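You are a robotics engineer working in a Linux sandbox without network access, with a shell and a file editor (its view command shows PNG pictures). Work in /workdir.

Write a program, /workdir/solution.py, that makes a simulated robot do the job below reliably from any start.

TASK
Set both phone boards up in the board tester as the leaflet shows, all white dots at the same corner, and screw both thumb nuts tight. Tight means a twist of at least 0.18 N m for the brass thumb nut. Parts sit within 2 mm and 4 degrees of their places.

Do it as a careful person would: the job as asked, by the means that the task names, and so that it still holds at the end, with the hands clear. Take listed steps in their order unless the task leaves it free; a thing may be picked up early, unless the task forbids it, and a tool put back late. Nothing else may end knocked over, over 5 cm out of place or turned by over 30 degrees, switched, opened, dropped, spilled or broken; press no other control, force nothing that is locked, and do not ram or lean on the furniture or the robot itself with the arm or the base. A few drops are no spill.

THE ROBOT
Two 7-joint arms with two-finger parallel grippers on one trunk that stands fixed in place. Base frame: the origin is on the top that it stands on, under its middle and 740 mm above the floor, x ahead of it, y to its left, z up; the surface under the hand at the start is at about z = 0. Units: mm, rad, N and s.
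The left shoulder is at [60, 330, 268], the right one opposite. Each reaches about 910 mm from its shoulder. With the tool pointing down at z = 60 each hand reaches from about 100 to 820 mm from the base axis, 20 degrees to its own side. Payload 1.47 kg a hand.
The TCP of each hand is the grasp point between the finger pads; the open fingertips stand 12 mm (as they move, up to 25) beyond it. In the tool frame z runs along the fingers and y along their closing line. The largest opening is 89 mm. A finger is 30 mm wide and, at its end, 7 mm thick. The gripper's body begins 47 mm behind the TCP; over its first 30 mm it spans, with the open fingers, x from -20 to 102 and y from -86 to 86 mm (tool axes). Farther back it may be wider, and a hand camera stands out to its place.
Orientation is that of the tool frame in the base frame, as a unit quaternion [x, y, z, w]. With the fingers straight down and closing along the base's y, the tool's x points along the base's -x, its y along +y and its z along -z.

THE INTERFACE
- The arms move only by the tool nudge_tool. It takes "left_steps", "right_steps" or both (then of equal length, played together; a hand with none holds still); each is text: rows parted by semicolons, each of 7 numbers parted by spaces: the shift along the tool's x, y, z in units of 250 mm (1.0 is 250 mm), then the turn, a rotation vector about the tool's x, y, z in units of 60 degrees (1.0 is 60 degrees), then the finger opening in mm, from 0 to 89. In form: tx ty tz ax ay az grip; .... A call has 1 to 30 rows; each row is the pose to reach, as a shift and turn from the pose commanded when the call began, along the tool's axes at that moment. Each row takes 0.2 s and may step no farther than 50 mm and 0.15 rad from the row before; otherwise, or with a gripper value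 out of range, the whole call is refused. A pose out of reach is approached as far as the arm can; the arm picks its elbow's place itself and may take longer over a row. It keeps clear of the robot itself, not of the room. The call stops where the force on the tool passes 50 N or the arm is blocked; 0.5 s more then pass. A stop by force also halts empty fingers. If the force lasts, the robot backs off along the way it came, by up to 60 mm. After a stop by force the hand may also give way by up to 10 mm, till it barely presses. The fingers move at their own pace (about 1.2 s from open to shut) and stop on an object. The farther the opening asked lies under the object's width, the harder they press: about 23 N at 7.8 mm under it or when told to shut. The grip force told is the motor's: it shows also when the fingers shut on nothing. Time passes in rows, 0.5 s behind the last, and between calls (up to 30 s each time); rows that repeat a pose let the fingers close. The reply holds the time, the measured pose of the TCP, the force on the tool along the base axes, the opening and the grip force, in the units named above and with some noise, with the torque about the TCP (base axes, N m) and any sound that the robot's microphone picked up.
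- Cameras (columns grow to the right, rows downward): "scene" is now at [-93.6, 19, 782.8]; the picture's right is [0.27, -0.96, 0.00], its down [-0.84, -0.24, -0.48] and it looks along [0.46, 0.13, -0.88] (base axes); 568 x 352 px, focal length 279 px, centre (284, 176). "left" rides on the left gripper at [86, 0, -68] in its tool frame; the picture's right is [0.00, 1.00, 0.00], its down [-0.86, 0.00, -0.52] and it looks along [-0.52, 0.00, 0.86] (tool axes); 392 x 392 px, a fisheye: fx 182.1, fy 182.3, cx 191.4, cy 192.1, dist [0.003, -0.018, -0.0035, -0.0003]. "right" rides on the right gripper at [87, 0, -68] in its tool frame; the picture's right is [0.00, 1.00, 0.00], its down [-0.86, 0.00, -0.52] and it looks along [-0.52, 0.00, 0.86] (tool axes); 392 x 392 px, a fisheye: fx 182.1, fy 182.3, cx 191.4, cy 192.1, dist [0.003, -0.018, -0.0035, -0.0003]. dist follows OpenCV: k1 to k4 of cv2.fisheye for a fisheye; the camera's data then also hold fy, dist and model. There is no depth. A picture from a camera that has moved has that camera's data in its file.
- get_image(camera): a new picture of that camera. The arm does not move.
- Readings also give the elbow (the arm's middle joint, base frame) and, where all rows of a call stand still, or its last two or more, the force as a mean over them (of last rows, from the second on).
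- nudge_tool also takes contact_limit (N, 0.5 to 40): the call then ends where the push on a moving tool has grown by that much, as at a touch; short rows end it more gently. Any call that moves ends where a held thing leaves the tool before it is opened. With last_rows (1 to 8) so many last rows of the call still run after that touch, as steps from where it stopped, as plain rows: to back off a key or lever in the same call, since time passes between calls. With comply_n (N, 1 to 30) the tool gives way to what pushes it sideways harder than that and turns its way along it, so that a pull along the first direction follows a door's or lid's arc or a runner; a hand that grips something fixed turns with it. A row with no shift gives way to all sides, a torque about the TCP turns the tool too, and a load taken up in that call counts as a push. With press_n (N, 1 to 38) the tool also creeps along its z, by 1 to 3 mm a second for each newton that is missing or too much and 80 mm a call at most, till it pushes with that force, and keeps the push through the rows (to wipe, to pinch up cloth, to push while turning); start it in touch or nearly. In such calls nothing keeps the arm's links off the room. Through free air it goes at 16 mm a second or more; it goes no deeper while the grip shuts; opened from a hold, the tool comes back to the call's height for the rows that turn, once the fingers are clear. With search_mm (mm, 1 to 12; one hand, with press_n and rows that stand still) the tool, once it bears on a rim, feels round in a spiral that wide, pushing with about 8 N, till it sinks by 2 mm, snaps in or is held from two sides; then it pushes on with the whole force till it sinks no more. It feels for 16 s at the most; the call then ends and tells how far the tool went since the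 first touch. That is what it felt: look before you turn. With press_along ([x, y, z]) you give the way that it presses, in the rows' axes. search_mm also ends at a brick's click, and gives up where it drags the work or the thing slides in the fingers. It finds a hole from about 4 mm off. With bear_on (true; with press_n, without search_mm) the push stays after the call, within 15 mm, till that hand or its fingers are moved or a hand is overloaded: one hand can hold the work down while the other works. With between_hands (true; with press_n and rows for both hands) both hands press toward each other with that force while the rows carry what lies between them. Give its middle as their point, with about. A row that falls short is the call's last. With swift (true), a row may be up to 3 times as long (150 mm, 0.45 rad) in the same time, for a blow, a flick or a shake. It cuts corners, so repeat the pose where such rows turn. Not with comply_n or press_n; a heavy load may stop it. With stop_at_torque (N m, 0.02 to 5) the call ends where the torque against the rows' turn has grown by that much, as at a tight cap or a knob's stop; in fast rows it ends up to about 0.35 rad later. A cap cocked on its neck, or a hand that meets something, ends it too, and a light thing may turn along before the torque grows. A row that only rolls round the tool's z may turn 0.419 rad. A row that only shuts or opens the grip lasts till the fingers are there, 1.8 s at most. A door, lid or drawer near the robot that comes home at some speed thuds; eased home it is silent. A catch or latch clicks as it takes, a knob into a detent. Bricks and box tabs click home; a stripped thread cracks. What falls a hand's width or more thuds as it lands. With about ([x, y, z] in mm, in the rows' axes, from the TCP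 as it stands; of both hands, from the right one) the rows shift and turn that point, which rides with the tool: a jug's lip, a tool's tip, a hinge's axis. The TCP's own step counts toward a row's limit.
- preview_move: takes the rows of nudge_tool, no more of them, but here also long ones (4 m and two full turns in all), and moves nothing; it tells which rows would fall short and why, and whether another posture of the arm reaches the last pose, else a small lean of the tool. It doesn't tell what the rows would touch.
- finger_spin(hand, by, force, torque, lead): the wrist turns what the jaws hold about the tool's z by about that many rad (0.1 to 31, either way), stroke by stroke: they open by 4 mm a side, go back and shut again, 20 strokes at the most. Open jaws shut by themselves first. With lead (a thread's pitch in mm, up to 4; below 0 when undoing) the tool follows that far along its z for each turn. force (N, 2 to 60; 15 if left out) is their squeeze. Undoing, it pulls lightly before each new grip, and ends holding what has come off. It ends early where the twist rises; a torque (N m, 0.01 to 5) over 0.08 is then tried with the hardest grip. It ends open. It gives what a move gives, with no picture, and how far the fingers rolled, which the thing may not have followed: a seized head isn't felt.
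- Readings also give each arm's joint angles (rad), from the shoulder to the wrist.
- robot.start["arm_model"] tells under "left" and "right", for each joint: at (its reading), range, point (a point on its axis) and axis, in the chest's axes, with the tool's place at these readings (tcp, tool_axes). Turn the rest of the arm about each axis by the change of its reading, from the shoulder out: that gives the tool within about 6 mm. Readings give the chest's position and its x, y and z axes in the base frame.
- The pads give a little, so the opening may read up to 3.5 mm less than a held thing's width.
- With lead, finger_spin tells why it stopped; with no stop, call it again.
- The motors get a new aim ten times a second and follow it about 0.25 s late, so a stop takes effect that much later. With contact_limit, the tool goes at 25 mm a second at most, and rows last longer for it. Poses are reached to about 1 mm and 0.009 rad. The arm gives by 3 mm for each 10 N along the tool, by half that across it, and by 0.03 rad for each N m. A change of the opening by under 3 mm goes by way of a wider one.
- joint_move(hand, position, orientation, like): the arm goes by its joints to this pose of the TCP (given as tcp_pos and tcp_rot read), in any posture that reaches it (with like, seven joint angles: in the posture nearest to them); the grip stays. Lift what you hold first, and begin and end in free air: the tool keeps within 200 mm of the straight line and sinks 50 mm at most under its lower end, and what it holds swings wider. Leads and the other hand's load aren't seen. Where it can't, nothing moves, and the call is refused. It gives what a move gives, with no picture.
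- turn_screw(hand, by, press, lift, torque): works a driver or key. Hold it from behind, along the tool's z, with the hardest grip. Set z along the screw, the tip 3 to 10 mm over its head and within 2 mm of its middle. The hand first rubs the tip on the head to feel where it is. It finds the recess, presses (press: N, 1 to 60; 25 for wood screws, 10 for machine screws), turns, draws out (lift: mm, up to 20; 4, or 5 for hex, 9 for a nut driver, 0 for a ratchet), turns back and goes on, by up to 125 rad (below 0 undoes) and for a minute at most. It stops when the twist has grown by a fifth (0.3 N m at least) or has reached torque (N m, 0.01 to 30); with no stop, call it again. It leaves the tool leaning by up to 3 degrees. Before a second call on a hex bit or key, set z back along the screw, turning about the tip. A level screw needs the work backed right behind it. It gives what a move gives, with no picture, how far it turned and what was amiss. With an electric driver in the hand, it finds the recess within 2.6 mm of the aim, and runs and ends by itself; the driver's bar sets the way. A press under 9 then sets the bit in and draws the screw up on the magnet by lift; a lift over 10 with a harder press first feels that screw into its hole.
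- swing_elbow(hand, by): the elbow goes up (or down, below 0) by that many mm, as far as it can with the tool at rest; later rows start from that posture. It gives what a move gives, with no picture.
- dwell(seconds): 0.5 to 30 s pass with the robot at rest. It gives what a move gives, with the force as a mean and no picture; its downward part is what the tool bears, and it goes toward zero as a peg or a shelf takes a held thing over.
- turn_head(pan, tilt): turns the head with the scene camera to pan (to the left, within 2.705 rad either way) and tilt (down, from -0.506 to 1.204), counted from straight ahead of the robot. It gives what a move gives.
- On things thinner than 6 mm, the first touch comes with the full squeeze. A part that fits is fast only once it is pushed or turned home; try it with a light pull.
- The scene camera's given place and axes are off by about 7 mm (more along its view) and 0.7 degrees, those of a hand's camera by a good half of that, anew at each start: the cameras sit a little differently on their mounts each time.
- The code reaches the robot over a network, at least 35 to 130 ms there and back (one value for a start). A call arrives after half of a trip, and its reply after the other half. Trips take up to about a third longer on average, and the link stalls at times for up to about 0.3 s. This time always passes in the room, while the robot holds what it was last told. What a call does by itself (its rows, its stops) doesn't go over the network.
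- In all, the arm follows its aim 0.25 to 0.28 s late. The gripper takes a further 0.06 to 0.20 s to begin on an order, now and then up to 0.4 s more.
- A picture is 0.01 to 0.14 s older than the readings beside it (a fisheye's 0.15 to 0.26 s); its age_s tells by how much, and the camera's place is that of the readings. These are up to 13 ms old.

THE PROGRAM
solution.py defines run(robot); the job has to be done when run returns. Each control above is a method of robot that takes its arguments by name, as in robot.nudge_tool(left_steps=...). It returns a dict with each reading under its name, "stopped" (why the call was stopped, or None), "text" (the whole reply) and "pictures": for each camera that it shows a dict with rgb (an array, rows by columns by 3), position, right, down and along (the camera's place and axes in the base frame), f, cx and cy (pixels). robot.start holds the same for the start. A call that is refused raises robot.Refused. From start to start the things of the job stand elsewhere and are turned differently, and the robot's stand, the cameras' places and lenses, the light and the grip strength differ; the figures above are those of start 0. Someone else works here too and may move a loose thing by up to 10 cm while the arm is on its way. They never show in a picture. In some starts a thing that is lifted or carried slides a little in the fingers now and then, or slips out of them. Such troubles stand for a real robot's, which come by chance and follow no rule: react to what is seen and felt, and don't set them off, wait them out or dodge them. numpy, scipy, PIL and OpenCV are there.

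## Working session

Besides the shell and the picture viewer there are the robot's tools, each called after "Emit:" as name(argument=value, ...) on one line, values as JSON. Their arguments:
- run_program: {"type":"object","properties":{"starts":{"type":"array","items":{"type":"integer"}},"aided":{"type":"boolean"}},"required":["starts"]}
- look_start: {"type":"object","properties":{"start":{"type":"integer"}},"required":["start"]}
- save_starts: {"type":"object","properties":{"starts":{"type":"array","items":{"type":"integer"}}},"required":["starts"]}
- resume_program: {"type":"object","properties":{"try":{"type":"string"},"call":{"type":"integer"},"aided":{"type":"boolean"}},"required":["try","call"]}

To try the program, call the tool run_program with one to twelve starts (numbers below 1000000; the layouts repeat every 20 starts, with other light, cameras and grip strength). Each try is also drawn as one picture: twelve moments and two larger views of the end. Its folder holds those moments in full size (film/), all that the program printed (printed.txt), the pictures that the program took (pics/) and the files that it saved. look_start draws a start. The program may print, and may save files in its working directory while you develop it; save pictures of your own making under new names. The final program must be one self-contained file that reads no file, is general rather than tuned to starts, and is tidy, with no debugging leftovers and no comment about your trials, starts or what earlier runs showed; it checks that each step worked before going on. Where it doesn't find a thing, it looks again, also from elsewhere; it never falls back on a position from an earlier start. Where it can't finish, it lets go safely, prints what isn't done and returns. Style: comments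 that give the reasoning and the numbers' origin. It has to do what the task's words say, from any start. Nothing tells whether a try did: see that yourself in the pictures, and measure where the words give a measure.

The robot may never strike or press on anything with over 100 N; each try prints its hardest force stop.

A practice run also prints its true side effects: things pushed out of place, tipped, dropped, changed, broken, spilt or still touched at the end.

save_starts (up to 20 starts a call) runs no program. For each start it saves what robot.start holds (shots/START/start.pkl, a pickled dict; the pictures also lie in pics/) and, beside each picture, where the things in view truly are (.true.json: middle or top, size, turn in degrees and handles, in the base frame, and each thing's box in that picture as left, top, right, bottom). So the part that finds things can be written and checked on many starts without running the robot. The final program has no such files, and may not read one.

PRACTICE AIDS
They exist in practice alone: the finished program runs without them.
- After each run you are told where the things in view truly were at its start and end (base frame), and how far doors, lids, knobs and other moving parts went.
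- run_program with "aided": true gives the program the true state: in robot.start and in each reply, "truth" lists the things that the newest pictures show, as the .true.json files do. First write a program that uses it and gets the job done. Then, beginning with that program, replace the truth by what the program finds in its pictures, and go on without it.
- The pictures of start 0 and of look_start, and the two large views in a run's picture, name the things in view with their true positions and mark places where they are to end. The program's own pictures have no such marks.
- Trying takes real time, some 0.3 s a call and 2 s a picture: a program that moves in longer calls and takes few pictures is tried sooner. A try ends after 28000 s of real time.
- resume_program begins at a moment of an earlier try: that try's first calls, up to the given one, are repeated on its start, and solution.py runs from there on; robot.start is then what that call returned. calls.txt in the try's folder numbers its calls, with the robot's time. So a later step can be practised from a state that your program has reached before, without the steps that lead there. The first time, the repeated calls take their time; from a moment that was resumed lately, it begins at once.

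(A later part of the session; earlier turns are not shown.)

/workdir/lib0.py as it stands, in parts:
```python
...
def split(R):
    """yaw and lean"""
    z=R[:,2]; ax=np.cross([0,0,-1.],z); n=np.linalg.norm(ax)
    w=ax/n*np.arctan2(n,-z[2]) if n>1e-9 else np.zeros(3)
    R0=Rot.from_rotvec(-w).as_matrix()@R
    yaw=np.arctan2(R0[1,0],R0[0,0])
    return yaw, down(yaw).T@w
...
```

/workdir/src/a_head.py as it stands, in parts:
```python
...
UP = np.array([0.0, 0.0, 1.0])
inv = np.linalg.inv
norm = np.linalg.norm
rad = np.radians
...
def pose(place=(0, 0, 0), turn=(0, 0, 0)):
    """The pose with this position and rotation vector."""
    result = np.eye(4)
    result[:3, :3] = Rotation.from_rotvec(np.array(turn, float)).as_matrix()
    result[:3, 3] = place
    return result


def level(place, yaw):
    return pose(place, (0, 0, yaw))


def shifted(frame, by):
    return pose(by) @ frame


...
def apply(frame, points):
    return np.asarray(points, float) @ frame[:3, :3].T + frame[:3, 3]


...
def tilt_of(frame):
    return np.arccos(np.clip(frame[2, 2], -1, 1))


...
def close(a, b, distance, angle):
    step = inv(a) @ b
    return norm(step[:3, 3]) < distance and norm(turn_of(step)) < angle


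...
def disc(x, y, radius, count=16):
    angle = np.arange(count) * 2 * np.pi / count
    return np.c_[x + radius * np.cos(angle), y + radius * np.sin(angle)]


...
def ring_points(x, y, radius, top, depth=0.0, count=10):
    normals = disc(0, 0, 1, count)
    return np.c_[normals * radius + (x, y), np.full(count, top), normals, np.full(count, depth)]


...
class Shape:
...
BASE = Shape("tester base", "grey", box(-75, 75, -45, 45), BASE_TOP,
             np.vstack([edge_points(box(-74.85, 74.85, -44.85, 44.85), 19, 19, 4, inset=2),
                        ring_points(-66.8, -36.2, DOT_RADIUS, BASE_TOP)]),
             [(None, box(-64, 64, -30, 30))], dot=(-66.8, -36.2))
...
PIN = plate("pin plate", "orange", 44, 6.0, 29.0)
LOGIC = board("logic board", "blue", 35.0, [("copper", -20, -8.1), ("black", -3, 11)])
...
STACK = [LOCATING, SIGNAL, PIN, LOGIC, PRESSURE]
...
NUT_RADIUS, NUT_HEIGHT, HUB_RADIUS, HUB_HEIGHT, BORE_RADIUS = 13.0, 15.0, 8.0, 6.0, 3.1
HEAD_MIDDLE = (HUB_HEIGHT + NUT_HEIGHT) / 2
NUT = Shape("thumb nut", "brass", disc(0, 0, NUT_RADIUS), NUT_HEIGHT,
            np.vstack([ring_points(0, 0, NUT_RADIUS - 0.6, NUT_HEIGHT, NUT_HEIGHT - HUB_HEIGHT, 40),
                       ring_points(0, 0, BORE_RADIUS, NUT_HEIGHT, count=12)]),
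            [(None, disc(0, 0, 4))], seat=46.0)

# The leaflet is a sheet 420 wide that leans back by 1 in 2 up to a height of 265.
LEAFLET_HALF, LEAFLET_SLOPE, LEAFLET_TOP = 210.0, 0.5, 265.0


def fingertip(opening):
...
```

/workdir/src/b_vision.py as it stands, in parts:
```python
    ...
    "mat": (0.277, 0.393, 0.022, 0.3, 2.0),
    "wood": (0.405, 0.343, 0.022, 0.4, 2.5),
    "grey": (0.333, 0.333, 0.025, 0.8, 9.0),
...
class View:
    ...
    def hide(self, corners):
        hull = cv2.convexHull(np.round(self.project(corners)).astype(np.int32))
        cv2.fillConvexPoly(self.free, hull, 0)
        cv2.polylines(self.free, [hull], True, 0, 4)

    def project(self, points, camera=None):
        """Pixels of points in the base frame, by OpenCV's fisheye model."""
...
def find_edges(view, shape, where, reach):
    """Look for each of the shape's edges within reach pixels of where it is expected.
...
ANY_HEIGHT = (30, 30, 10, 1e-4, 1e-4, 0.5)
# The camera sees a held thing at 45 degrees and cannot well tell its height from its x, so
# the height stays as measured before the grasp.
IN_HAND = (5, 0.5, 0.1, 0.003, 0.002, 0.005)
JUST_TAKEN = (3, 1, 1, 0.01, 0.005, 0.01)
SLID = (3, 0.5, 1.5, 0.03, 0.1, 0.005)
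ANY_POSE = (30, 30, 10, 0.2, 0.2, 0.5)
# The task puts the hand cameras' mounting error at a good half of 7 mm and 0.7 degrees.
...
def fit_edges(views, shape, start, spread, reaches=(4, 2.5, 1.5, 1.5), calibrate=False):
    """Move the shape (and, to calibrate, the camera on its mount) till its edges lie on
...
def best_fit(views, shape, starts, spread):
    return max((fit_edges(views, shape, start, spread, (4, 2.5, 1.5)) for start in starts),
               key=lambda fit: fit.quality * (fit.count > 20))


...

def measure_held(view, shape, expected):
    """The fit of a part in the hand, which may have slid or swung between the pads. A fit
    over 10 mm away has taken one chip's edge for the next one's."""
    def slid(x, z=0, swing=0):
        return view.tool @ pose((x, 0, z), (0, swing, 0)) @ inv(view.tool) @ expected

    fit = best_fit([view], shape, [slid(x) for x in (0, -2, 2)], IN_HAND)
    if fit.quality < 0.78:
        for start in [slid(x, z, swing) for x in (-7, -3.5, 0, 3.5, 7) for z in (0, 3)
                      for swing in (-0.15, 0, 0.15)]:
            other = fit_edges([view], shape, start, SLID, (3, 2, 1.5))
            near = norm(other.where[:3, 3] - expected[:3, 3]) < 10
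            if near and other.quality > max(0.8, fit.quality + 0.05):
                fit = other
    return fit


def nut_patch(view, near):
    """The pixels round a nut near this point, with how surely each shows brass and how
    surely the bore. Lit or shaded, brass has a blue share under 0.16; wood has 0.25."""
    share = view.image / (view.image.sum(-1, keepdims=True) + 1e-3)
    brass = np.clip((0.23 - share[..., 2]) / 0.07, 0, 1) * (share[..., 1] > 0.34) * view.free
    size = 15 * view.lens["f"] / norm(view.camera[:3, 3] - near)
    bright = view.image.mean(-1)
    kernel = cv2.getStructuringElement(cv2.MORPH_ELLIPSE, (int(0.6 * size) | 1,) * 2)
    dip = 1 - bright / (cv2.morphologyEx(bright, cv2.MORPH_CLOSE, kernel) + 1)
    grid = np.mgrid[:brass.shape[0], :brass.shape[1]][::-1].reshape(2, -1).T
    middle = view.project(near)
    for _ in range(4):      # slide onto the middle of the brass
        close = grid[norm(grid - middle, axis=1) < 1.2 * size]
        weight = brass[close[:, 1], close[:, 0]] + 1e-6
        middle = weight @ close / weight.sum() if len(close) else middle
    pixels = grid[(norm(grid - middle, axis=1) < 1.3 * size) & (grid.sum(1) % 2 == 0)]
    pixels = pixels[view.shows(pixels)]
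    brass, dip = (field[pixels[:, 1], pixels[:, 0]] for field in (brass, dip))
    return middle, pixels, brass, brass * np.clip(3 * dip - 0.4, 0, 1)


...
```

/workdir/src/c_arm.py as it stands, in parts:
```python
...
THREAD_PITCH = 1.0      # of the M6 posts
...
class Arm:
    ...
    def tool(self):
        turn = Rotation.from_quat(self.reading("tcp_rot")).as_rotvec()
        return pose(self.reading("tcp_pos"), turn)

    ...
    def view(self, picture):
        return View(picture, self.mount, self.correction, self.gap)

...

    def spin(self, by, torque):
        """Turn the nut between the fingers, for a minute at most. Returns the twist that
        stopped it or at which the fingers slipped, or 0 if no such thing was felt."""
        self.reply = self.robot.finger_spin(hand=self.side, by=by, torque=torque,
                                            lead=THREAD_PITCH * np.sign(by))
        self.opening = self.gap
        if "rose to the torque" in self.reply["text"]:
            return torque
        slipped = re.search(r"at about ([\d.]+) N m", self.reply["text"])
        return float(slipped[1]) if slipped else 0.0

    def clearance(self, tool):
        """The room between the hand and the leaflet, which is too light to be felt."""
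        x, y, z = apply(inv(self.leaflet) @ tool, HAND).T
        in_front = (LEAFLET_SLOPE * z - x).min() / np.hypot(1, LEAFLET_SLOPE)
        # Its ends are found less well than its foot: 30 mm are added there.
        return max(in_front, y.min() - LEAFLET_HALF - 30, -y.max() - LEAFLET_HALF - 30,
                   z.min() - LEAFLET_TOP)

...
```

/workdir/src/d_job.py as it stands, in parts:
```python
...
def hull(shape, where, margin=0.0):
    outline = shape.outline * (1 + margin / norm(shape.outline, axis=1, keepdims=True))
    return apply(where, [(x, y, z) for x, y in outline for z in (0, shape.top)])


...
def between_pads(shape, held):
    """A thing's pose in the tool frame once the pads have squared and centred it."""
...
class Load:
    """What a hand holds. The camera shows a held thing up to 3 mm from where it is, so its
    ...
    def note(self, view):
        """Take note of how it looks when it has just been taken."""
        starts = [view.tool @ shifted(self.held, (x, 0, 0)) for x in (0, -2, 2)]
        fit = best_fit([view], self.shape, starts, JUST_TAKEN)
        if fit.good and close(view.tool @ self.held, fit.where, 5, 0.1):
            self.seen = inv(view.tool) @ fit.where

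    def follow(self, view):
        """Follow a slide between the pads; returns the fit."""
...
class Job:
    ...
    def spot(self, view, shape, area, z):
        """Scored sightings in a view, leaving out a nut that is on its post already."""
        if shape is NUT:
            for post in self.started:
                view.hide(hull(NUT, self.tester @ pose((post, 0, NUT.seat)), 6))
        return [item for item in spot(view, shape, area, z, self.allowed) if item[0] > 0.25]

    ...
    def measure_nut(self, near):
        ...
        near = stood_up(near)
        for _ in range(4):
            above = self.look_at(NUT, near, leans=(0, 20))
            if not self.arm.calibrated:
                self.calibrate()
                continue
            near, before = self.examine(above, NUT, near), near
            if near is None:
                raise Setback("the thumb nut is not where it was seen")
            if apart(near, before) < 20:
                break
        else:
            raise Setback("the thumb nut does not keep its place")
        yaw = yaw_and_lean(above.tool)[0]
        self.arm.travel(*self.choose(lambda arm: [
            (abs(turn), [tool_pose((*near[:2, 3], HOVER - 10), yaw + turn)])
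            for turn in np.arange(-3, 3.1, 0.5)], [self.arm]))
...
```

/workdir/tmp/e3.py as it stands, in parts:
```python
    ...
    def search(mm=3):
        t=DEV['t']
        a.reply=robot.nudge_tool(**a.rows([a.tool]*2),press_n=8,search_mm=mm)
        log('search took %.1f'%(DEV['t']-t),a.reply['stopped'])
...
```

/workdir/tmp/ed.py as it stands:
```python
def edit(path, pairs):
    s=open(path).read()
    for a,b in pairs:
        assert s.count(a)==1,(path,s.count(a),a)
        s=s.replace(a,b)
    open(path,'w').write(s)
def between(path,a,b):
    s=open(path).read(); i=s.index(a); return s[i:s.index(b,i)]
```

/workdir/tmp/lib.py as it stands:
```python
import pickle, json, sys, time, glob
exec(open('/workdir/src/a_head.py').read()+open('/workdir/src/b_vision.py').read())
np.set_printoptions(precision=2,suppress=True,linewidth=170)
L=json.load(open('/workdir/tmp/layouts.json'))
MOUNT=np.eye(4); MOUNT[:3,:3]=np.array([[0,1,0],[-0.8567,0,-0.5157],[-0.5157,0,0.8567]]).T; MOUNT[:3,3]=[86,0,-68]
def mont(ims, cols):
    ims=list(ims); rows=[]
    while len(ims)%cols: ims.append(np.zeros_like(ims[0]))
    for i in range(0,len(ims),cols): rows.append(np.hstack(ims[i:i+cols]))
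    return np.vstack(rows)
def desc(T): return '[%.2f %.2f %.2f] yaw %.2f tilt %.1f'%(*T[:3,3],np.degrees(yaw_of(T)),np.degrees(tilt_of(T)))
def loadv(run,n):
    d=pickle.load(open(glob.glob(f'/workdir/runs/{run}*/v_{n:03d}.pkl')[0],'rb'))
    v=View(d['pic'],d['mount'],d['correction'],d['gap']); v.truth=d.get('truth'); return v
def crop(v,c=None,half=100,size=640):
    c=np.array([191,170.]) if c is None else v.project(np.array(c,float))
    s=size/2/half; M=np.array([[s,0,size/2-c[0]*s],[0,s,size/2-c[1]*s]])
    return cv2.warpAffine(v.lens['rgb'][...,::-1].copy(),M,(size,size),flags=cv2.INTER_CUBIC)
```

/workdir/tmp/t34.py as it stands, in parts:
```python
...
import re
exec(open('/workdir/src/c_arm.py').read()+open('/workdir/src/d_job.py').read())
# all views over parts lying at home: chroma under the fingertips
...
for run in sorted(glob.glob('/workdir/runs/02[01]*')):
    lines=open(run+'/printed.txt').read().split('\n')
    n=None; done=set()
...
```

View /workdir/tmp/a.png

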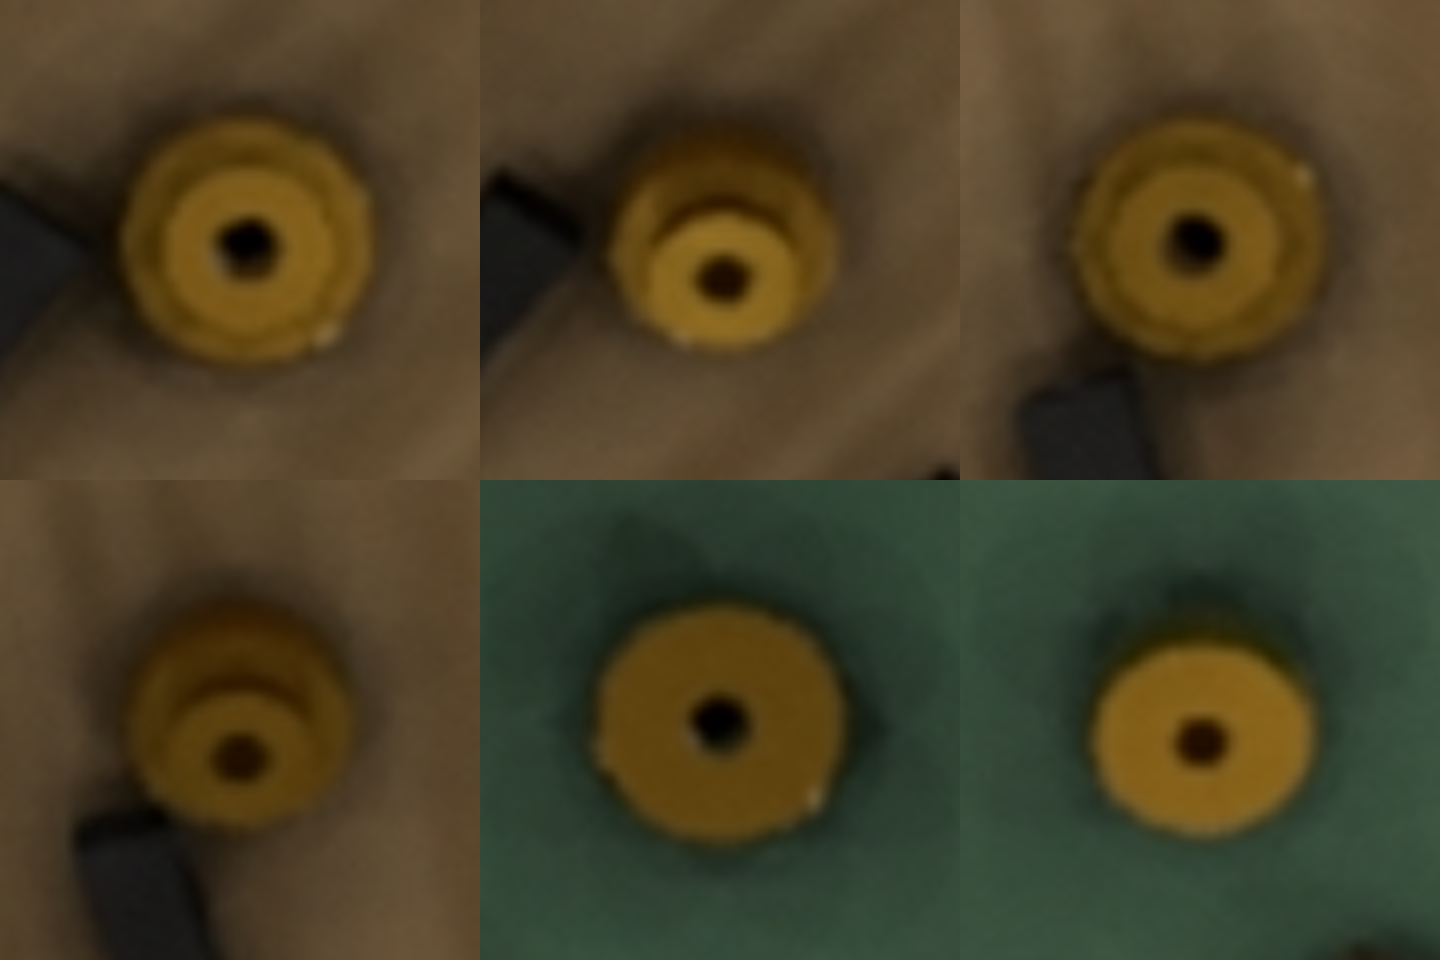

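```bash
cd /workdir && cat > tmp/t36.py <<'E'
from lib import *
import re
exec(open('/workdir/src/c_arm.py').read()+open('/workdir/src/d_job.py').read())
HD=NUT_HEIGHT-HUB_HEIGHT
def mk(r1,r2):
    return Shape("thumb nut","brass",NUT.outline,NUT_HEIGHT,np.vstack([ring_points(0,0,r1,HD,HD,30),ring_points(0,0,r2,NUT_HEIGHT,HUB_HEIGHT,30),ring_points(0,0,BORE_RADIUS,NUT_HEIGHT,count=12)]),NUT.patches)
ON=mk(12.4,7.6)
for run in sorted(glob.glob('/workdir/runs/01[5-9]*')+glob.glob('/workdir/runs/02*')):
    lines=open(run+'/printed.txt').read().split('\n'); ns=[]
    for l in lines:
        m=re.search(r'#\d+ look (\d+) ',l)
        if m: ns.append(int(m[1]))
        m=re.search(r'fit_nut \[(\S+) (\S+) (\S+)\] yaw \S+ tilt (\S+) axis \[ *(\S+) +(\S+) +(\S+) *\] misfit (\S+) (TRUE.*)',l)
        if m:
            try: vs=[loadv(run.split('/')[-1],n) for n in ns[-2:]]
            except Exception as e: continue
            p=np.array(m.groups()[:3],float); ax=np.array(m.groups()[4:7],float); mid=p+ax*HEAD_MIDDLE
            f1=fit_edges(vs,NUT,level(mid-HEAD_MIDDLE*UP,0),ANY_HEIGHT)
            f2=fit_edges(vs,ON,level(mid-(NUT_HEIGHT-HEAD_MIDDLE)*UP-3*UP,0),ANY_HEIGHT)
            print(run[-11:],ns[-1],'tilt',m[4],m[8],'| up q %.2f z %.1f | down q %.2f z %.1f'%(f1.quality,f1.where[2,3],f2.quality,f2.where[2,3]),m[9][m[9].index('tilt'):])
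E
python3 tmp/t36.py
```

```text
/015_start2 23 tilt 170.3 0.0163 | up q 0.98 z 0.6 | down q 0.50 z 8.2 tilt 0 z [0.0, 15.0]
/015_start2 34 tilt 168.0 0.0153 | up q 0.95 z 0.9 | down q 0.50 z 8.1 tilt 0 z [0.0, 15.0]
/015_start2 39 tilt 166.3 0.0126 | up q 1.00 z 0.5 | down q 0.50 z 8.2 tilt 0 z [0.0, 15.0]
/016_start7 26 tilt 7.6 0.0118 | up q 1.00 z 9.0 | down q 0.53 z 16.2 tilt 0 z [9.0, 24.0]
/016_start7 31 tilt 3.7 0.0164 | up q 0.92 z 0.3 | down q 0.47 z 6.9 tilt 0 z [0.0, 15.0]
020_start24 29 tilt 168.2 0.0136 | up q 0.97 z 0.8 | down q 0.52 z 8.0 tilt 0 z [0.0, 15.0]
020_start24 39 tilt 167.0 0.0133 | up q 0.97 z 1.0 | down q 0.52 z 8.2 tilt 0 z [0.0, 15.0]
020_start25 29 tilt 88.3 0.0181 | up q 0.48 z -1.4 | down q 0.42 z 4.7 tilt 90 z [-3.0, 29.0]
020_start25 32 tilt 166.5 0.0158 | up q 1.00 z 1.1 | down q 0.53 z 8.6 tilt 0 z [0.0, 15.0]
020_start25 42 tilt 169.5 0.0190 | up q 1.00 z 0.3 | down q 0.54 z 7.9 tilt 0 z [0.0, 15.0]
020_start35 28 tilt 166.7 0.0152 | up q 1.00 z 0.2 | down q 0.50 z 8.3 tilt 0 z [0.0, 15.0]
020_start35 38 tilt 58.2 0.0149 | up q 0.48 z -0.7 | down q 0.40 z 6.1 tilt 54 z [-6.0, 29.0]
020_start35 42 tilt 177.8 0.0297 | up q 0.84 z -5.6 | down q 0.76 z 0.9 tilt 180 z [0.0, 15.0]
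020_start35 45 tilt 98.3 0.0100 | up q 0.53 z 4.7 | down q 0.47 z 5.3 tilt 90 z [-5.0, 31.0]
020_start35 48 tilt 167.6 0.0191 | up q 0.96 z 0.2 | down q 0.53 z 8.5 tilt 0 z [0.0, 15.0]
020_start37 26 tilt 53.8 0.0095 | up q 0.60 z -3.8 | down q 0.47 z 3.3 tilt 50 z [-6.0, 29.0]
020_start37 29 tilt 168.2 0.0135 | up q 0.97 z -0.1 | down q 0.53 z 6.7 tilt 0 z [0.0, 15.0]
020_start37 37 tilt 64.7 0.0204 | up q 0.47 z 2.9 | down q 0.31 z 6.6 tilt 62 z [-5.0, 30.0]
020_start37 39 tilt 65.1 0.0188 | up q 0.52 z 2.2 | down q 0.39 z 10.5 tilt 62 z [-5.0, 30.0]
020_start37 41 tilt 65.1 0.0156 | up q 0.52 z 3.1 | down q 0.42 z 8.3 tilt 61 z [-5.0, 30.0]
020_start37 43 tilt 63.5 0.0146 | up q 0.48 z 3.4 | down q 0.49 z 9.0 tilt 61 z [-5.0, 30.0]
020_start37 45 tilt 64.2 0.0182 | up q 0.55 z 2.5 | down q 0.36 z 10.0 tilt 61 z [-5.0, 30.0]
020_start37 47 tilt 64.2 0.0198 | up q 0.48 z 3.4 | down q 0.38 z 8.6 tilt 62 z [-5.0, 30.0]
020_start37 49 tilt 64.6 0.0199 | up q 0.46 z 3.1 | down q 0.34 z 10.0 tilt 62 z [-5.0, 30.0]
020_start37 51 tilt 66.1 0.0195 | up q 0.60 z 3.1 | down q 0.38 z 12.0 tilt 63 z [-5.0, 30.0]
020_start37 53 tilt 67.4 0.0209 | up q 0.46 z 3.6 | down q 0.36 z 10.9 tilt 63 z [-5.0, 30.0]
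020_start37 56 tilt 53.8 0.0167 | up q 0.49 z 1.5 | down q 0.47 z 8.2 tilt 52 z [-6.0, 29.0]
020_start37 58 tilt 56.0 0.0166 | up q 0.47 z 2.4 | down q 0.45 z 9.1 tilt 53 z [-6.0, 29.0]
020_start37 60 tilt 56.6 0.0167 | up q 0.56 z 1.1 | down q 0.45 z 8.0 tilt 54 z [-6.0, 29.0]
020_start37 62 tilt 57.0 0.0134 | up q 0.49 z 1.5 | down q 0.39 z 4.6 tilt 54 z [-6.0, 29.0]
020_start37 64 tilt 56.6 0.0136 | up q 0.51 z 1.4 | down q 0.41 z 4.1 tilt 54 z [-6.0, 29.0]
020_start37 66 tilt 56.4 0.0209 | up q 0.51 z 1.7 | down q 0.43 z 8.8 tilt 54 z [-6.0, 29.0]
020_start37 68 tilt 57.5 0.0190 | up q 0.45 z 2.3 | down q 0.36 z 6.9 tilt 55 z [-6.0, 29.0]
020_start37 70 tilt 58.4 0.0197 | up q 0.53 z 1.9 | down q 0.42 z 8.6 tilt 55 z [-6.0, 29.0]
020_start37 72 tilt 57.5 0.0177 | up q 0.55 z 1.9 | down q 0.45 z 8.7 tilt 55 z [-6.0, 29.0]
020_start37 74 tilt 59.3 0.0192 | up q 0.52 z 2.7 | down q 0.42 z 7.9 tilt 56 z [-6.0, 29.0]
020_start37 76 tilt 60.5 0.0155 | up q 0.48 z 3.1 | down q 0.44 z 9.2 tilt 57 z [-6.0, 29.0]
021_start21 29 tilt 13.4 0.0176 | up q 0.99 z 8.8 | down q 0.52 z 15.7 tilt 0 z [9.0, 24.0]
021_start21 33 tilt 2.4 0.0115 | up q 1.00 z 8.8 | down q 0.50 z 16.4 tilt 0 z [9.0, 24.0]
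021_start21 39 tilt 166.3 0.0138 | up q 0.96 z 0.5 | down q 0.54 z 7.6 tilt 0 z [0.0, 15.0]
021_start22 29 tilt 10.9 0.0205 | up q 0.98 z -0.6 | down q 0.53 z 6.2 tilt 0 z [0.0, 15.0]
021_start22 35 tilt 22.1 0.0193 | up q 0.95 z -0.1 | down q 0.56 z 6.6 tilt 0 z [0.0, 15.0]
021_start26 29 tilt 4.4 0.0173 | up q 0.97 z -0.2 | down q 0.48 z 6.9 tilt 0 z [0.0, 15.0]
021_start26 35 tilt 5.5 0.0169 | up q 1.00 z -0.2 | down q 0.52 z 6.9 tilt 0 z [0.0, 15.0]
021_start27 29 tilt 6.3 0.0166 | up q 0.99 z 9.5 | down q 0.57 z 17.5 tilt 0 z [9.0, 24.0]
021_start27 35 tilt 169.9 0.0187 | up q 0.93 z 0.8 | down q 0.48 z 7.5 tilt 0 z [0.0, 15.0]
021_start28 34 tilt 16.6 0.0218 | up q 0.95 z -0.1 | down q 0.57 z 7.1 tilt 0 z [0.0, 15.0]
021_start28 38 tilt 18.7 0.0329 | up q 0.99 z 8.3 | down q 0.54 z 14.9 tilt 0 z [9.0, 24.0]
021_start28 42 tilt 12.3 0.0484 | up q 0.99 z 8.7 | down q 0.55 z 15.1 tilt 0 z [9.0, 24.0]
021_start28 52 tilt 6.5 0.0154 | up q 0.94 z -0.6 | down q 0.50 z 6.4 tilt 0 z [0.0, 15.0]
021_start35 30 tilt 168.3 0.0152 | up q 0.99 z 0.0 | down q 0.49 z 7.1 tilt 0 z [0.0, 15.0]
021_start35 36 tilt 57.5 0.0174 | up q 0.52 z -2.8 | down q 0.48 z 4.6 tilt 54 z [-6.0, 29.0]
021_start35 39 tilt 168.5 0.0185 | up q 0.95 z 0.5 | down q 0.49 z 7.8 tilt 0 z [0.0, 15.0]
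021_start36 61 tilt 21.4 0.0167 | up q 0.96 z 0.5 | down q 0.51 z 7.7 tilt 0 z [0.0, 15.0]
021_start36 67 tilt 13.8 0.0206 | up q 0.95 z 0.1 | down q 0.51 z 6.6 tilt 0 z [0.0, 15.0]
021_start36 72 tilt 9.8 0.0484 | up q 0.80 z 3.6 | down q 0.81 z 10.2 tilt 180 z [9.0, 24.0]
021_start36 76 tilt 9.3 0.0377 | up q 0.80 z 3.2 | down q 0.84 z 9.3 tilt 180 z [9.0, 24.0]
021_start36 80 tilt 10.9 0.0367 | up q 0.82 z 3.8 | down q 0.81 z 10.5 tilt 180 z [9.0, 24.0]
021_start36 84 tilt 8.7 0.0403 | up q 0.75 z 3.3 | down q 0.78 z 9.6 tilt 180 z [9.0, 24.0]
021_start37 32 tilt 53.8 0.0110 | up q 0.53 z -1.6 | down q 0.39 z 4.9 tilt 50 z [-6.0, 29.0]
021_start37 35 tilt 168.2 0.0141 | up q 0.95 z -0.2 | down q 0.49 z 6.9 tilt 0 z [0.0, 15.0]
021_start37 41 tilt 56.8 0.0211 | up q 0.54 z 3.5 | down q 0.35 z 2.5 tilt 55 z [-6.0, 29.0]
021_start37 44 tilt 167.0 0.0165 | up q 0.95 z -0.0 | down q 0.52 z 6.9 tilt 0 z [0.0, 15.0]
```

```bash
cd /workdir && cp src/a_head.py tmp/a_head_021.py && cp src/b_vision.py tmp/b_vision_021.py && cp src/c_arm.py tmp/c_arm_021.py && cp src/d_job.py tmp/d_job_021.py && cat tmp/ed.py && cat > tmp/p22.py <<'E'
exec(open('/workdir/tmp/ed.py').read())
edit('src/a_head.py',[("import re\n",""),
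('''            [(None, disc(0, 0, 4))], seat=46.0)
''','''            [(None, disc(0, 0, 4))], seat=46.0)
NUT_ON_HEAD = Shape(NUT.name, NUT.colour, NUT.outline, NUT_HEIGHT,
                    np.vstack([ring_points(0, 0, NUT_RADIUS - 0.6, HEAD_HEIGHT, HEAD_HEIGHT, 30),
                               ring_points(0, 0, HUB_RADIUS - 0.4, NUT_HEIGHT, HUB_HEIGHT, 30),
                               ring_points(0, 0, BORE_RADIUS, NUT_HEIGHT, count=12)]), NUT.patches)
'''),
('''HEAD_MIDDLE = (HUB_HEIGHT + NUT_HEIGHT) / 2
''','''HEAD_HEIGHT, HEAD_MIDDLE = NUT_HEIGHT - HUB_HEIGHT, (HUB_HEIGHT + NUT_HEIGHT) / 2
'''),
("NUT_HEIGHT, NUT_HEIGHT - HUB_HEIGHT, 40)","NUT_HEIGHT, HEAD_HEIGHT, 40)"),
])
edit('src/b_vision.py',[('"wood": (0.405, 0.343, 0.022, 0.4, 2.5)','"wood": (0.425, 0.338, 0.026, 0.3, 2.5)'),
('''# The camera sees a held thing at 45 degrees and cannot well tell its height from its x, so
# the height stays as measured before the grasp.
IN_HAND = (5, 0.5, 0.1, 0.003, 0.002, 0.005)
JUST_TAKEN = (3, 1, 1, 0.01, 0.005, 0.01)
SLID = (3, 0.5, 1.5, 0.03, 0.1, 0.005)
''','''# The camera sees a held thing at 45 degrees and cannot well tell its height from its x. Only
# its weight pulls on it, so what has changed since the grasp is put down to its height.
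JUST_TAKEN = (3, 1, 1, 0.01, 0.005, 0.01)
IN_HAND = (0.05, 0.5, 5, 0.003, 0.002, 0.005)
SWUNG = (0.3, 0.5, 5, 0.01, 0.1, 0.005)
'''),
("    if shape is NUT:\n        spread[5]","    if shape.name == NUT.name:\n        spread[5]"),
(between('src/b_vision.py','def measure_held(','def nut_patch('),'''def measure_held(view, shape, expected):
    """The fit of a part in the hand, which may have slid down or swung between the pads. A fit
    over 10 mm away has taken one chip's edge for the next one's."""
    pivot = view.tool @ pose(apply(inv(view.tool), expected[:3, 3])[2] * UP)

    def slid(z, swing=0):
        return shifted(pivot @ pose(turn=(0, swing, 0)) @ inv(pivot) @ expected, -z * UP)

    fit = best_fit([view], shape, [slid(z) for z in (0, 2, 4, 6)], IN_HAND)
    if fit.quality < 0.78:
        for start in [slid(z, swing) for z in (0, 3, 6) for swing in np.arange(-0.3, 0.31, 0.1)]:
            other = fit_edges([view], shape, start, SWUNG, (3, 2, 1.5))
            near = norm(other.where[:3, 3] - expected[:3, 3]) < 10
            if near and other.quality > max(0.8, fit.quality + 0.1):
                fit = other
    return fit


'''),
])
edit('src/c_arm.py',[(between('src/c_arm.py','    def spin(','    def clearance('),'''    def spin(self, by, torque):
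        """Turn the nut between the fingers, for a minute at most, and tell whether the twist
        rose to this torque."""
        self.reply = self.robot.finger_spin(hand=self.side, by=by, torque=torque,
                                            lead=THREAD_PITCH * np.sign(by))
        self.opening = self.gap
        return "rose to the torque" in self.reply["text"]

''')])
E
python3 tmp/p22.py && cat > tmp/t37.py <<'E'
from lib import *
import re
exec(open('/workdir/src/c_arm.py').read()+open('/workdir/src/d_job.py').read())
names={s.name:s for s in STACK+[NUT]}
ht={'signal board':2.7,'logic board':2.7,'locating plate':9,'pin plate':9,'pressure plate':8,'thumb nut':15}
for run in sorted(glob.glob('/workdir/runs/'+sys.argv[1]+'*')):
    lines=open(run+'/printed.txt').read().split('\n'); r=run.split('/')[-1]
    for l in lines:
        m=re.search(r'#\d+ look (\d+) ',l)
        if m: n=int(m[1])
        m=re.search(r'>> take (.*?) *$',l)
        if m: s=names[m[1]]
        m=re.search(r'note held says \[(\S+) (\S+) (\S+)\] yaw (\S+) tilt (\S+).*TRUE \[(\S+), (\S+)\].* z \[(\S+), (\S+)\]',l)
        if m:
            load=None
            if float(m[5])>3: continue
            v=loadv(r,n); w=level(np.array(m.groups()[:3],float),rad(float(m[4])))
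            load=Load(s,inv(v.tool)@w); load.note(v); noted=load.seen is not load.held
            z0=(float(m[8])+float(m[9]))/2-v.tool[2,3]; h0=load.held.copy(); off=h0[0,3]
        m=re.search(r'follow held says.*TRUE \[(\S+), (\S+)\] yaw \S+ tilt (\S+) z \[(\S+), (\S+)\]',l)
        if m and load:
            v=loadv(r,n); f=load.follow(v); d=inv(h0)@load.held; z1=(float(m[4])+float(m[5]))/2-v.tool[2,3]
            if f.quality<0.85 or norm(d[:3,3])>0.8 or abs(z1-z0)>1.2 or not noted or abs(off)>10:
                print(r[-11:],n,s.name,'off %.0f'%off,'noted',noted,'q %.2f n %d'%(f.quality,f.count),desc(d),'true dz %.1f tilt %s'%(z1-z0,m[3]))
E
python3 tmp/t37.py 02
```

```text
def edit(path, pairs):
    s=open(path).read()
    for a,b in pairs:
        assert s.count(a)==1,(path,s.count(a),a)
        s=s.replace(a,b)
    open(path,'w').write(s)
def between(path,a,b):
    s=open(path).read(); i=s.index(a); return s[i:s.index(b,i)]
020_start24 17 pin plate off -0 noted True q 0.96 n 73 [-0.72 -0.28 -0.88] yaw 0.14 tilt 0.7 true dz -0.2 tilt 0
020_start24 21 logic board off 0 noted True q 0.81 n 42 [-0.00 0.07 -0.27] yaw -0.03 tilt 0.0 true dz 0.3 tilt 0
020_start37 23 pressure plate off -0 noted True q 0.82 n 77 [-0.17 0.00 -0.97] yaw 0.06 tilt 0.9 true dz 0.2 tilt 0
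021_start27 26 pressure plate off 38 noted True q 0.91 n 106 [-0.14 -0.02 -0.42] yaw -0.09 tilt 0.0 true dz -0.2 tilt 0
021_start27 37 thumb nut off -0 noted False q 1.00 n 33 [0.00 -0.89 -0.28] yaw 0.00 tilt 0.0 true dz 0.2 tilt 0
021_start28 12 signal board off -0 noted True q 0.92 n 46 [0.03 -0.13 -1.14] yaw 0.23 tilt 0.0 true dz -0.3 tilt 1
021_start35 27 pressure plate off 1 noted True q 0.93 n 99 [-0.29 -0.02 -5.87] yaw -0.20 tilt 0.5 true dz -5.3 tilt 1
021_start36 8 locating plate off 0 noted True q 0.96 n 78 [0.00 -0.01 -3.17] yaw -0.02 tilt 0.0 true dz -2.5 tilt 1
021_start36 17 pin plate off 45 noted True q 0.97 n 89 [-0.15 -0.02 -0.46] yaw 0.02 tilt 0.5 true dz 0.3 tilt 0
021_start36 37 logic board off 0 noted True q 0.96 n 51 [-0.06 0.01 -2.58] yaw 0.04 tilt 2.1 true dz -2.4 tilt 2
021_start36 58 pressure plate off 44 noted True q 0.90 n 100 [-0.00 0.04 -0.36] yaw 0.08 tilt 0.2 true dz -0.2 tilt 0
021_start36 74 thumb nut off 0 noted False q 0.47 n 17 [0.00 0.00 0.00] yaw -0.00 tilt 0.0 true dz 0.2 tilt 180
021_start36 78 thumb nut off -0 noted False q 0.38 n 12 [-0.00 0.00 0.00] yaw 0.00 tilt 0.0 true dz -2.3 tilt 180
021_start36 82 thumb nut off -0 noted False q 0.41 n 14 [-0.00 0.00 -0.00] yaw 0.00 tilt 0.0 true dz 0.0 tilt 180
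021_start37 19 logic board off -0 noted False q 0.87 n 41 [-0.02 -0.65 1.72] yaw 0.02 tilt 4.8 true dz -0.3 tilt 0
021_start37 29 pressure plate off 1 noted True q 0.94 n 87 [-0.25 0.03 -0.79] yaw -0.02 tilt 0.6 true dz -0.1 tilt 1
```

```bash
cd /workdir && cat > tmp/t38.py <<'E'
from lib import *
ims=[]
for n,w in ((18,level((289.42,-35.37,16.8),rad(-95.22))),(19,None)):
    v=loadv('021_start37',n)
    if w is None: w=v.tool@held
    else: held=inv(v.tool)@w
    c=v.project(w[:3,3]); half=45; im=crop(v,w[:3,3],half,800); s=400/half
    for p in v.project(apply(w,LOGIC.edges[:,:3])):
        cv2.circle(im,tuple(map(int,(p-c)*s+400)),2,(0,255,255),-1)
    ims.append(im)
cv2.imwrite('/workdir/tmp/a.png',mont(ims,2))
E
python3 tmp/t38.py; grep -B12 -A8 "look 26 " runs/021_start27/printed.txt | cut -c1-170 | grep -v "grip\|settle"; grep -A6 "look 58 " runs/021_start36/printed.txt | cut -c1-170
```

```text
 278.3 >> second_look  pressure plate  
 278.3    fit_edges pressure plate [174.71 299.63 17.00] yaw -100.44 tilt 0.0 q 1.00 n 132 TRUE [175.0, 299.0] yaw -101.0 tilt 0 z [17.0, 25.0] 
 278.3 >> take pressure plate  
 290.4 #336   approach in 4 calls miss [ 0.26 -0.61 -0.33] rot [-0.29  0.2   0.08]
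 293.2 #337   feel from [ 0.26 -0.61 15.99] free miss [-0.14 -0.21  1.19] rot [0.13 0.08 0.05] z 39.4 F [-0.1, 0.3, 0.1] gap 49.9
 296.0 #340 look 25 left [164.1 245.5 38.7] yaw 79.5 lean [ 0.1 30.1] j7 156 elbow z 558 
 296.0    best_fit pressure plate [174.90 299.55 17.22] yaw -100.45 tilt 0.3 q 0.97
 296.0    note held says [174.20 300.74 17.06] yaw -100.43 tilt 0.1 bias [-0.83  0.9  -0.67] TRUE [175.0, 299.0] yaw -101.0 tilt 0 z [17.0, 26.0]
 297.9    preview: left hand would fall short: row 4, 5, 6, 7 (row 4: joint 4 at its end (1 is at the shoulder); short by 29.0 mm and 0.419 rad; another posture of the ar
 302.6 #346 look 26 left [469.1 52.3 98.9] yaw 159.0 lean [-0.2 30. ] j7 175 elbow z 452 
 302.6    measure_held pressure plate [417.87 73.11 76.90] yaw -21.19 tilt 0.3 q 0.91 n 106 TRUE [418.0, 72.0] yaw -21.0 tilt 0 z [77.0, 86.0] 
 302.6 SLIDE pressure plate [-0.17 -0.02 -0.39] yaw -0.09 tilt 0.0 q 0.91
 302.6    follow held says [416.57 72.65 76.73] yaw -21.17 tilt 0.3 bias [-0.83  0.9  -0.67] TRUE [418.0, 72.0] yaw -21.0 tilt 0 z [77.0, 86.0]
 302.6    fit_edges tester base [416.84 72.75 -0.50] yaw -20.70 tilt 0.0 q 0.99 n 68 TRUE [417.0, 72.0] yaw -21.0 tilt 0 z [0.0, 58.0] 
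 308.1 #351   approach in 4 calls miss [ 0.32 -1.04 -0.07] rot [-0.06  0.04 -0.01]
 309.9 #352   feel from [ 0.    0.   24.93] TOUCH miss [-0.1   1.   21.43] rot [ 0.11 -0.02 -0.03] z 78.0 F [-1.3, 0.1, -0.6] gap 40.1
 314.0 #354   feel from [ 0.    0.   20.63] TOUCH miss [-0.3   0.1  13.43] rot [ 0.   -0.14  0.12] z 70.0 F [-3.3, -0.5, -1.2] gap 40.1
 557.8 #644 look 58 left [279.4 167.9 100.3] yaw 151.1 lean [ 0.1 -0.3] j7 -123 elbow z 371 
 557.8    measure_held pressure plate [240.70 189.75 75.37] yaw 150.87 tilt 0.3 q 0.89 n 99 TRUE [240.0, 189.0] yaw 151.0 tilt 0 z [76.0, 84.0] 
 557.8 SLIDE pressure plate [-0.01 0.04 -0.33] yaw 0.08 tilt 0.2 q 0.89
 557.8    follow held says [240.63 189.29 75.81] yaw 151.14 tilt 0.3 bias [0.16 0.44 0.44] TRUE [240.0, 189.0] yaw 151.0 tilt 0 z [76.0, 84.0]
 557.8    fit_edges tester base [241.25 188.79 0.02] yaw 150.90 tilt 0.0 q 1.00 n 76 TRUE [241.0, 188.0] yaw 151.0 tilt 0 z [0.0, 58.0] 
 562.5 #649   approach in 4 calls miss [-0.03  0.    0.1 ] rot [ 0.13 -0.04  0.22]
 566.5 #650   feel from [ 0.   0.  25.1] TOUCH miss [ 0.1 -0.4  3.1] rot [-0.11  0.03  0.  ] z 62.4 F [-0.4, -1.3, 0.8] gap 39.9
```

View /workdir/tmp/a.png

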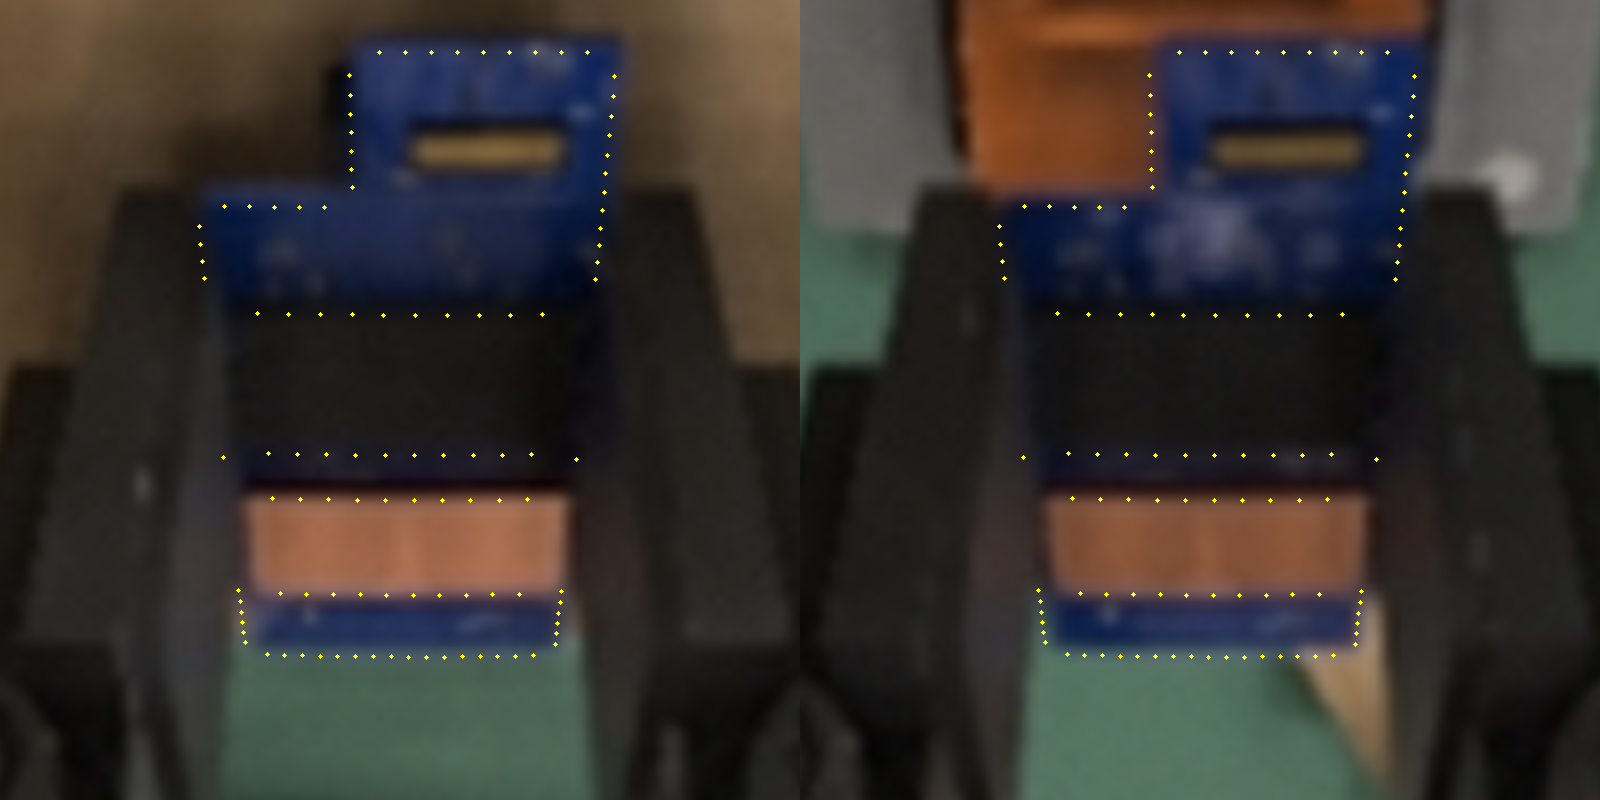

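```bash
cd /workdir && cat > tmp/t39.py <<'E'
from lib import *
import re
exec(open('/workdir/src/c_arm.py').read()+open('/workdir/src/d_job.py').read())
names={s.name:s for s in STACK+[NUT]}
cases=[]
for run in sorted(glob.glob('/workdir/runs/02*')+glob.glob('/workdir/runs/018*')):
    lines=open(run+'/printed.txt').read().split('\n'); r=run.split('/')[-1]; c=None
    for l in lines:
        m=re.search(r'#\d+ look (\d+) ',l)
        if m: n=int(m[1])
        m=re.search(r'>> take (.*?) *$',l)
        if m: s=names[m[1]]
        m=re.search(r'note held says \[(\S+) (\S+) (\S+)\] yaw (\S+) tilt (\S+).*TRUE \[(\S+), (\S+)\] yaw \S+ tilt (\S+) z \[(\S+), (\S+)\]',l)
        if m:
            c=None
            if float(m[5])>3 or float(m[8])>5: continue
            v=loadv(r,n); w=level(np.array(m.groups()[:3],float),rad(float(m[4])))
            c=(r,n,s,v,inv(v.tool)@w,(float(m[9])+float(m[10]))/2-v.tool[2,3])
        m=re.search(r'follow held says.*TRUE \[(\S+), (\S+)\] yaw \S+ tilt (\S+) z \[(\S+), (\S+)\]',l)
        if m and c:
            v=loadv(r,n); cases.append((*c,v,(float(m[4])+float(m[5]))/2-v.tool[2,3])); c=None
for JT,IH in (((3,1,1,0.01,0.005,0.01),(1e-3,0.5,5,1e-4,0.002,1e-4)),((3,1,1,1e-4,1e-4,1e-4),(1e-3,0.5,5,1e-4,1e-4,1e-4)),((3,1,1,0.005,1e-4,0.005),(1e-3,0.5,5,1e-4,0.001,1e-4))):
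    print(JT,IH); Q=[]
    for r,n,s,v0,held,z0,v1,z1 in cases:
        held=between_pads(s,held)
        f0=best_fit([v0],s,[v0.tool@shifted(held,(x,0,0)) for x in (0,-2,2)],JT)
        ok=f0.good and close(v0.tool@held,f0.where,5,0.1)
        seen=inv(v0.tool)@f0.where if ok else held
        f1=best_fit([v1],s,[shifted(v1.tool@seen,-z*UP) for z in (0,2,4,6)],IH)
        d=inv(v1.tool@seen)@f1.where
        Q.append((f0.quality,f1.quality,d[2,3]-(z1-z0)))
        if not ok or f1.quality<0.78 or abs(Q[-1][2])>1.2 or tilt_of(d)>0.02: print('  ',r[-11:],n,s.name,ok,'q %.2f %.2f n %d'%(f0.quality,f1.quality,f1.count),desc(d),'true dz %.1f'%(z1-z0))
    print(len(Q),np.percentile(Q,[0,5,50,95,100],axis=0).T)
E
python3 tmp/t39.py
```

```text
(3, 1, 1, 0.01, 0.005, 0.01) (0.001, 0.5, 5, 0.0001, 0.002, 0.0001)
   021_start27 36 thumb nut False q 0.97 1.00 n 33 [0.00 -0.89 -0.28] yaw 0.00 tilt 0.0 true dz 0.2
   021_start36 36 logic board True q 0.96 0.96 n 51 [0.00 0.01 -2.53] yaw 0.00 tilt 2.1 true dz -2.4
   021_start37 18 logic board False q 0.67 0.73 n 35 [-0.00 -0.40 -0.69] yaw 0.00 tilt 0.0 true dz -0.3
93 [[ 0.67  0.82  0.96  1.    1.  ]
 [ 0.73  0.85  0.95  1.    1.  ]
 [-1.02 -0.78 -0.19  0.29  0.44]]
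(3, 1, 1, 0.0001, 0.0001, 0.0001) (0.001, 0.5, 5, 0.0001, 0.0001, 0.0001)
   020_start24 11 signal board True q 0.71 0.63 n 31 [-0.00 -0.66 -0.02] yaw -0.00 tilt 0.0 true dz -0.2
   021_start27 36 thumb nut False q 0.97 1.00 n 33 [0.00 -0.89 -0.28] yaw -0.00 tilt 0.0 true dz 0.2
   021_start28 11 signal board False q 0.87 0.65 n 31 [-0.00 0.49 -0.32] yaw -0.00 tilt 0.0 true dz -0.3
   021_start37 18 logic board False q 0.82 0.73 n 35 [-0.00 -0.40 -0.70] yaw 0.00 tilt 0.0 true dz -0.3
93 [[ 0.71  0.8   0.94  1.    1.  ]
 [ 0.63  0.81  0.94  1.    1.  ]
 [-0.87 -0.69 -0.13  0.27  0.44]]
(3, 1, 1, 0.005, 0.0001, 0.005) (0.001, 0.5, 5, 0.0001, 0.001, 0.0001)
   020_start24 11 signal board True q 0.71 0.65 n 32 [-0.00 -0.66 -0.02] yaw -0.00 tilt 0.0 true dz -0.2
   020_start37 22 pressure plate True q 0.90 0.77 n 73 [-0.00 -0.07 -0.52] yaw -0.00 tilt 0.0 true dz 0.2
   021_start27 36 thumb nut False q 0.97 1.00 n 33 [0.00 -0.89 -0.28] yaw -0.00 tilt 0.0 true dz 0.2
   021_start37 18 logic board False q 0.82 0.73 n 35 [-0.00 -0.40 -0.70] yaw 0.00 tilt 0.0 true dz -0.3
93 [[ 0.71  0.81  0.96  1.    1.  ]
 [ 0.65  0.82  0.94  1.    1.  ]
 [-0.99 -0.74 -0.21  0.29  0.46]]
```

```bash
cd /workdir && cat > tmp/t40.py <<'E'
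from lib import *
exec(open('/workdir/src/c_arm.py').read()+open('/workdir/src/d_job.py').read())
v=loadv('021_start36',17); v.hide(hull(PIN,level((241.56,189.64,82.44),rad(151.19))))
T=level((241.14,188.69,0),rad(150.94))
for sp in (ANY_HEIGHT,(2,2,2,1e-4,1e-4,0.03),(1,1,1,1e-4,1e-4,0.02)):
    f=fit_edges([v],BASE,T,sp); print(desc(f.where),f.quality,f.count)
im=crop(v,(241,188,20),110,900); c=v.project(np.array((241,188,20.))); s=900/220
pts,seen,ac,clear=find_edges(v,BASE,T,4)
for p,q,k in zip(v.project(apply(T,pts)),seen,clear):
    cv2.circle(im,tuple(map(int,(p-c)*s+450)),2,(0,255,255),-1); cv2.circle(im,tuple(map(int,(q-c)*s+450)),2,(255,0,255) if k else (0,0,255),-1)
cv2.imwrite('/workdir/tmp/a.png',im)
E
python3 tmp/t40.py
```

```text
[258.82 178.89 0.25] yaw 150.96 tilt 0.0 0.6095238095238096 64
[241.15 188.71 0.30] yaw 150.96 tilt 0.0 0.9857142857142858 69
[241.15 188.71 0.29] yaw 150.96 tilt 0.0 0.9857142857142858 69
```

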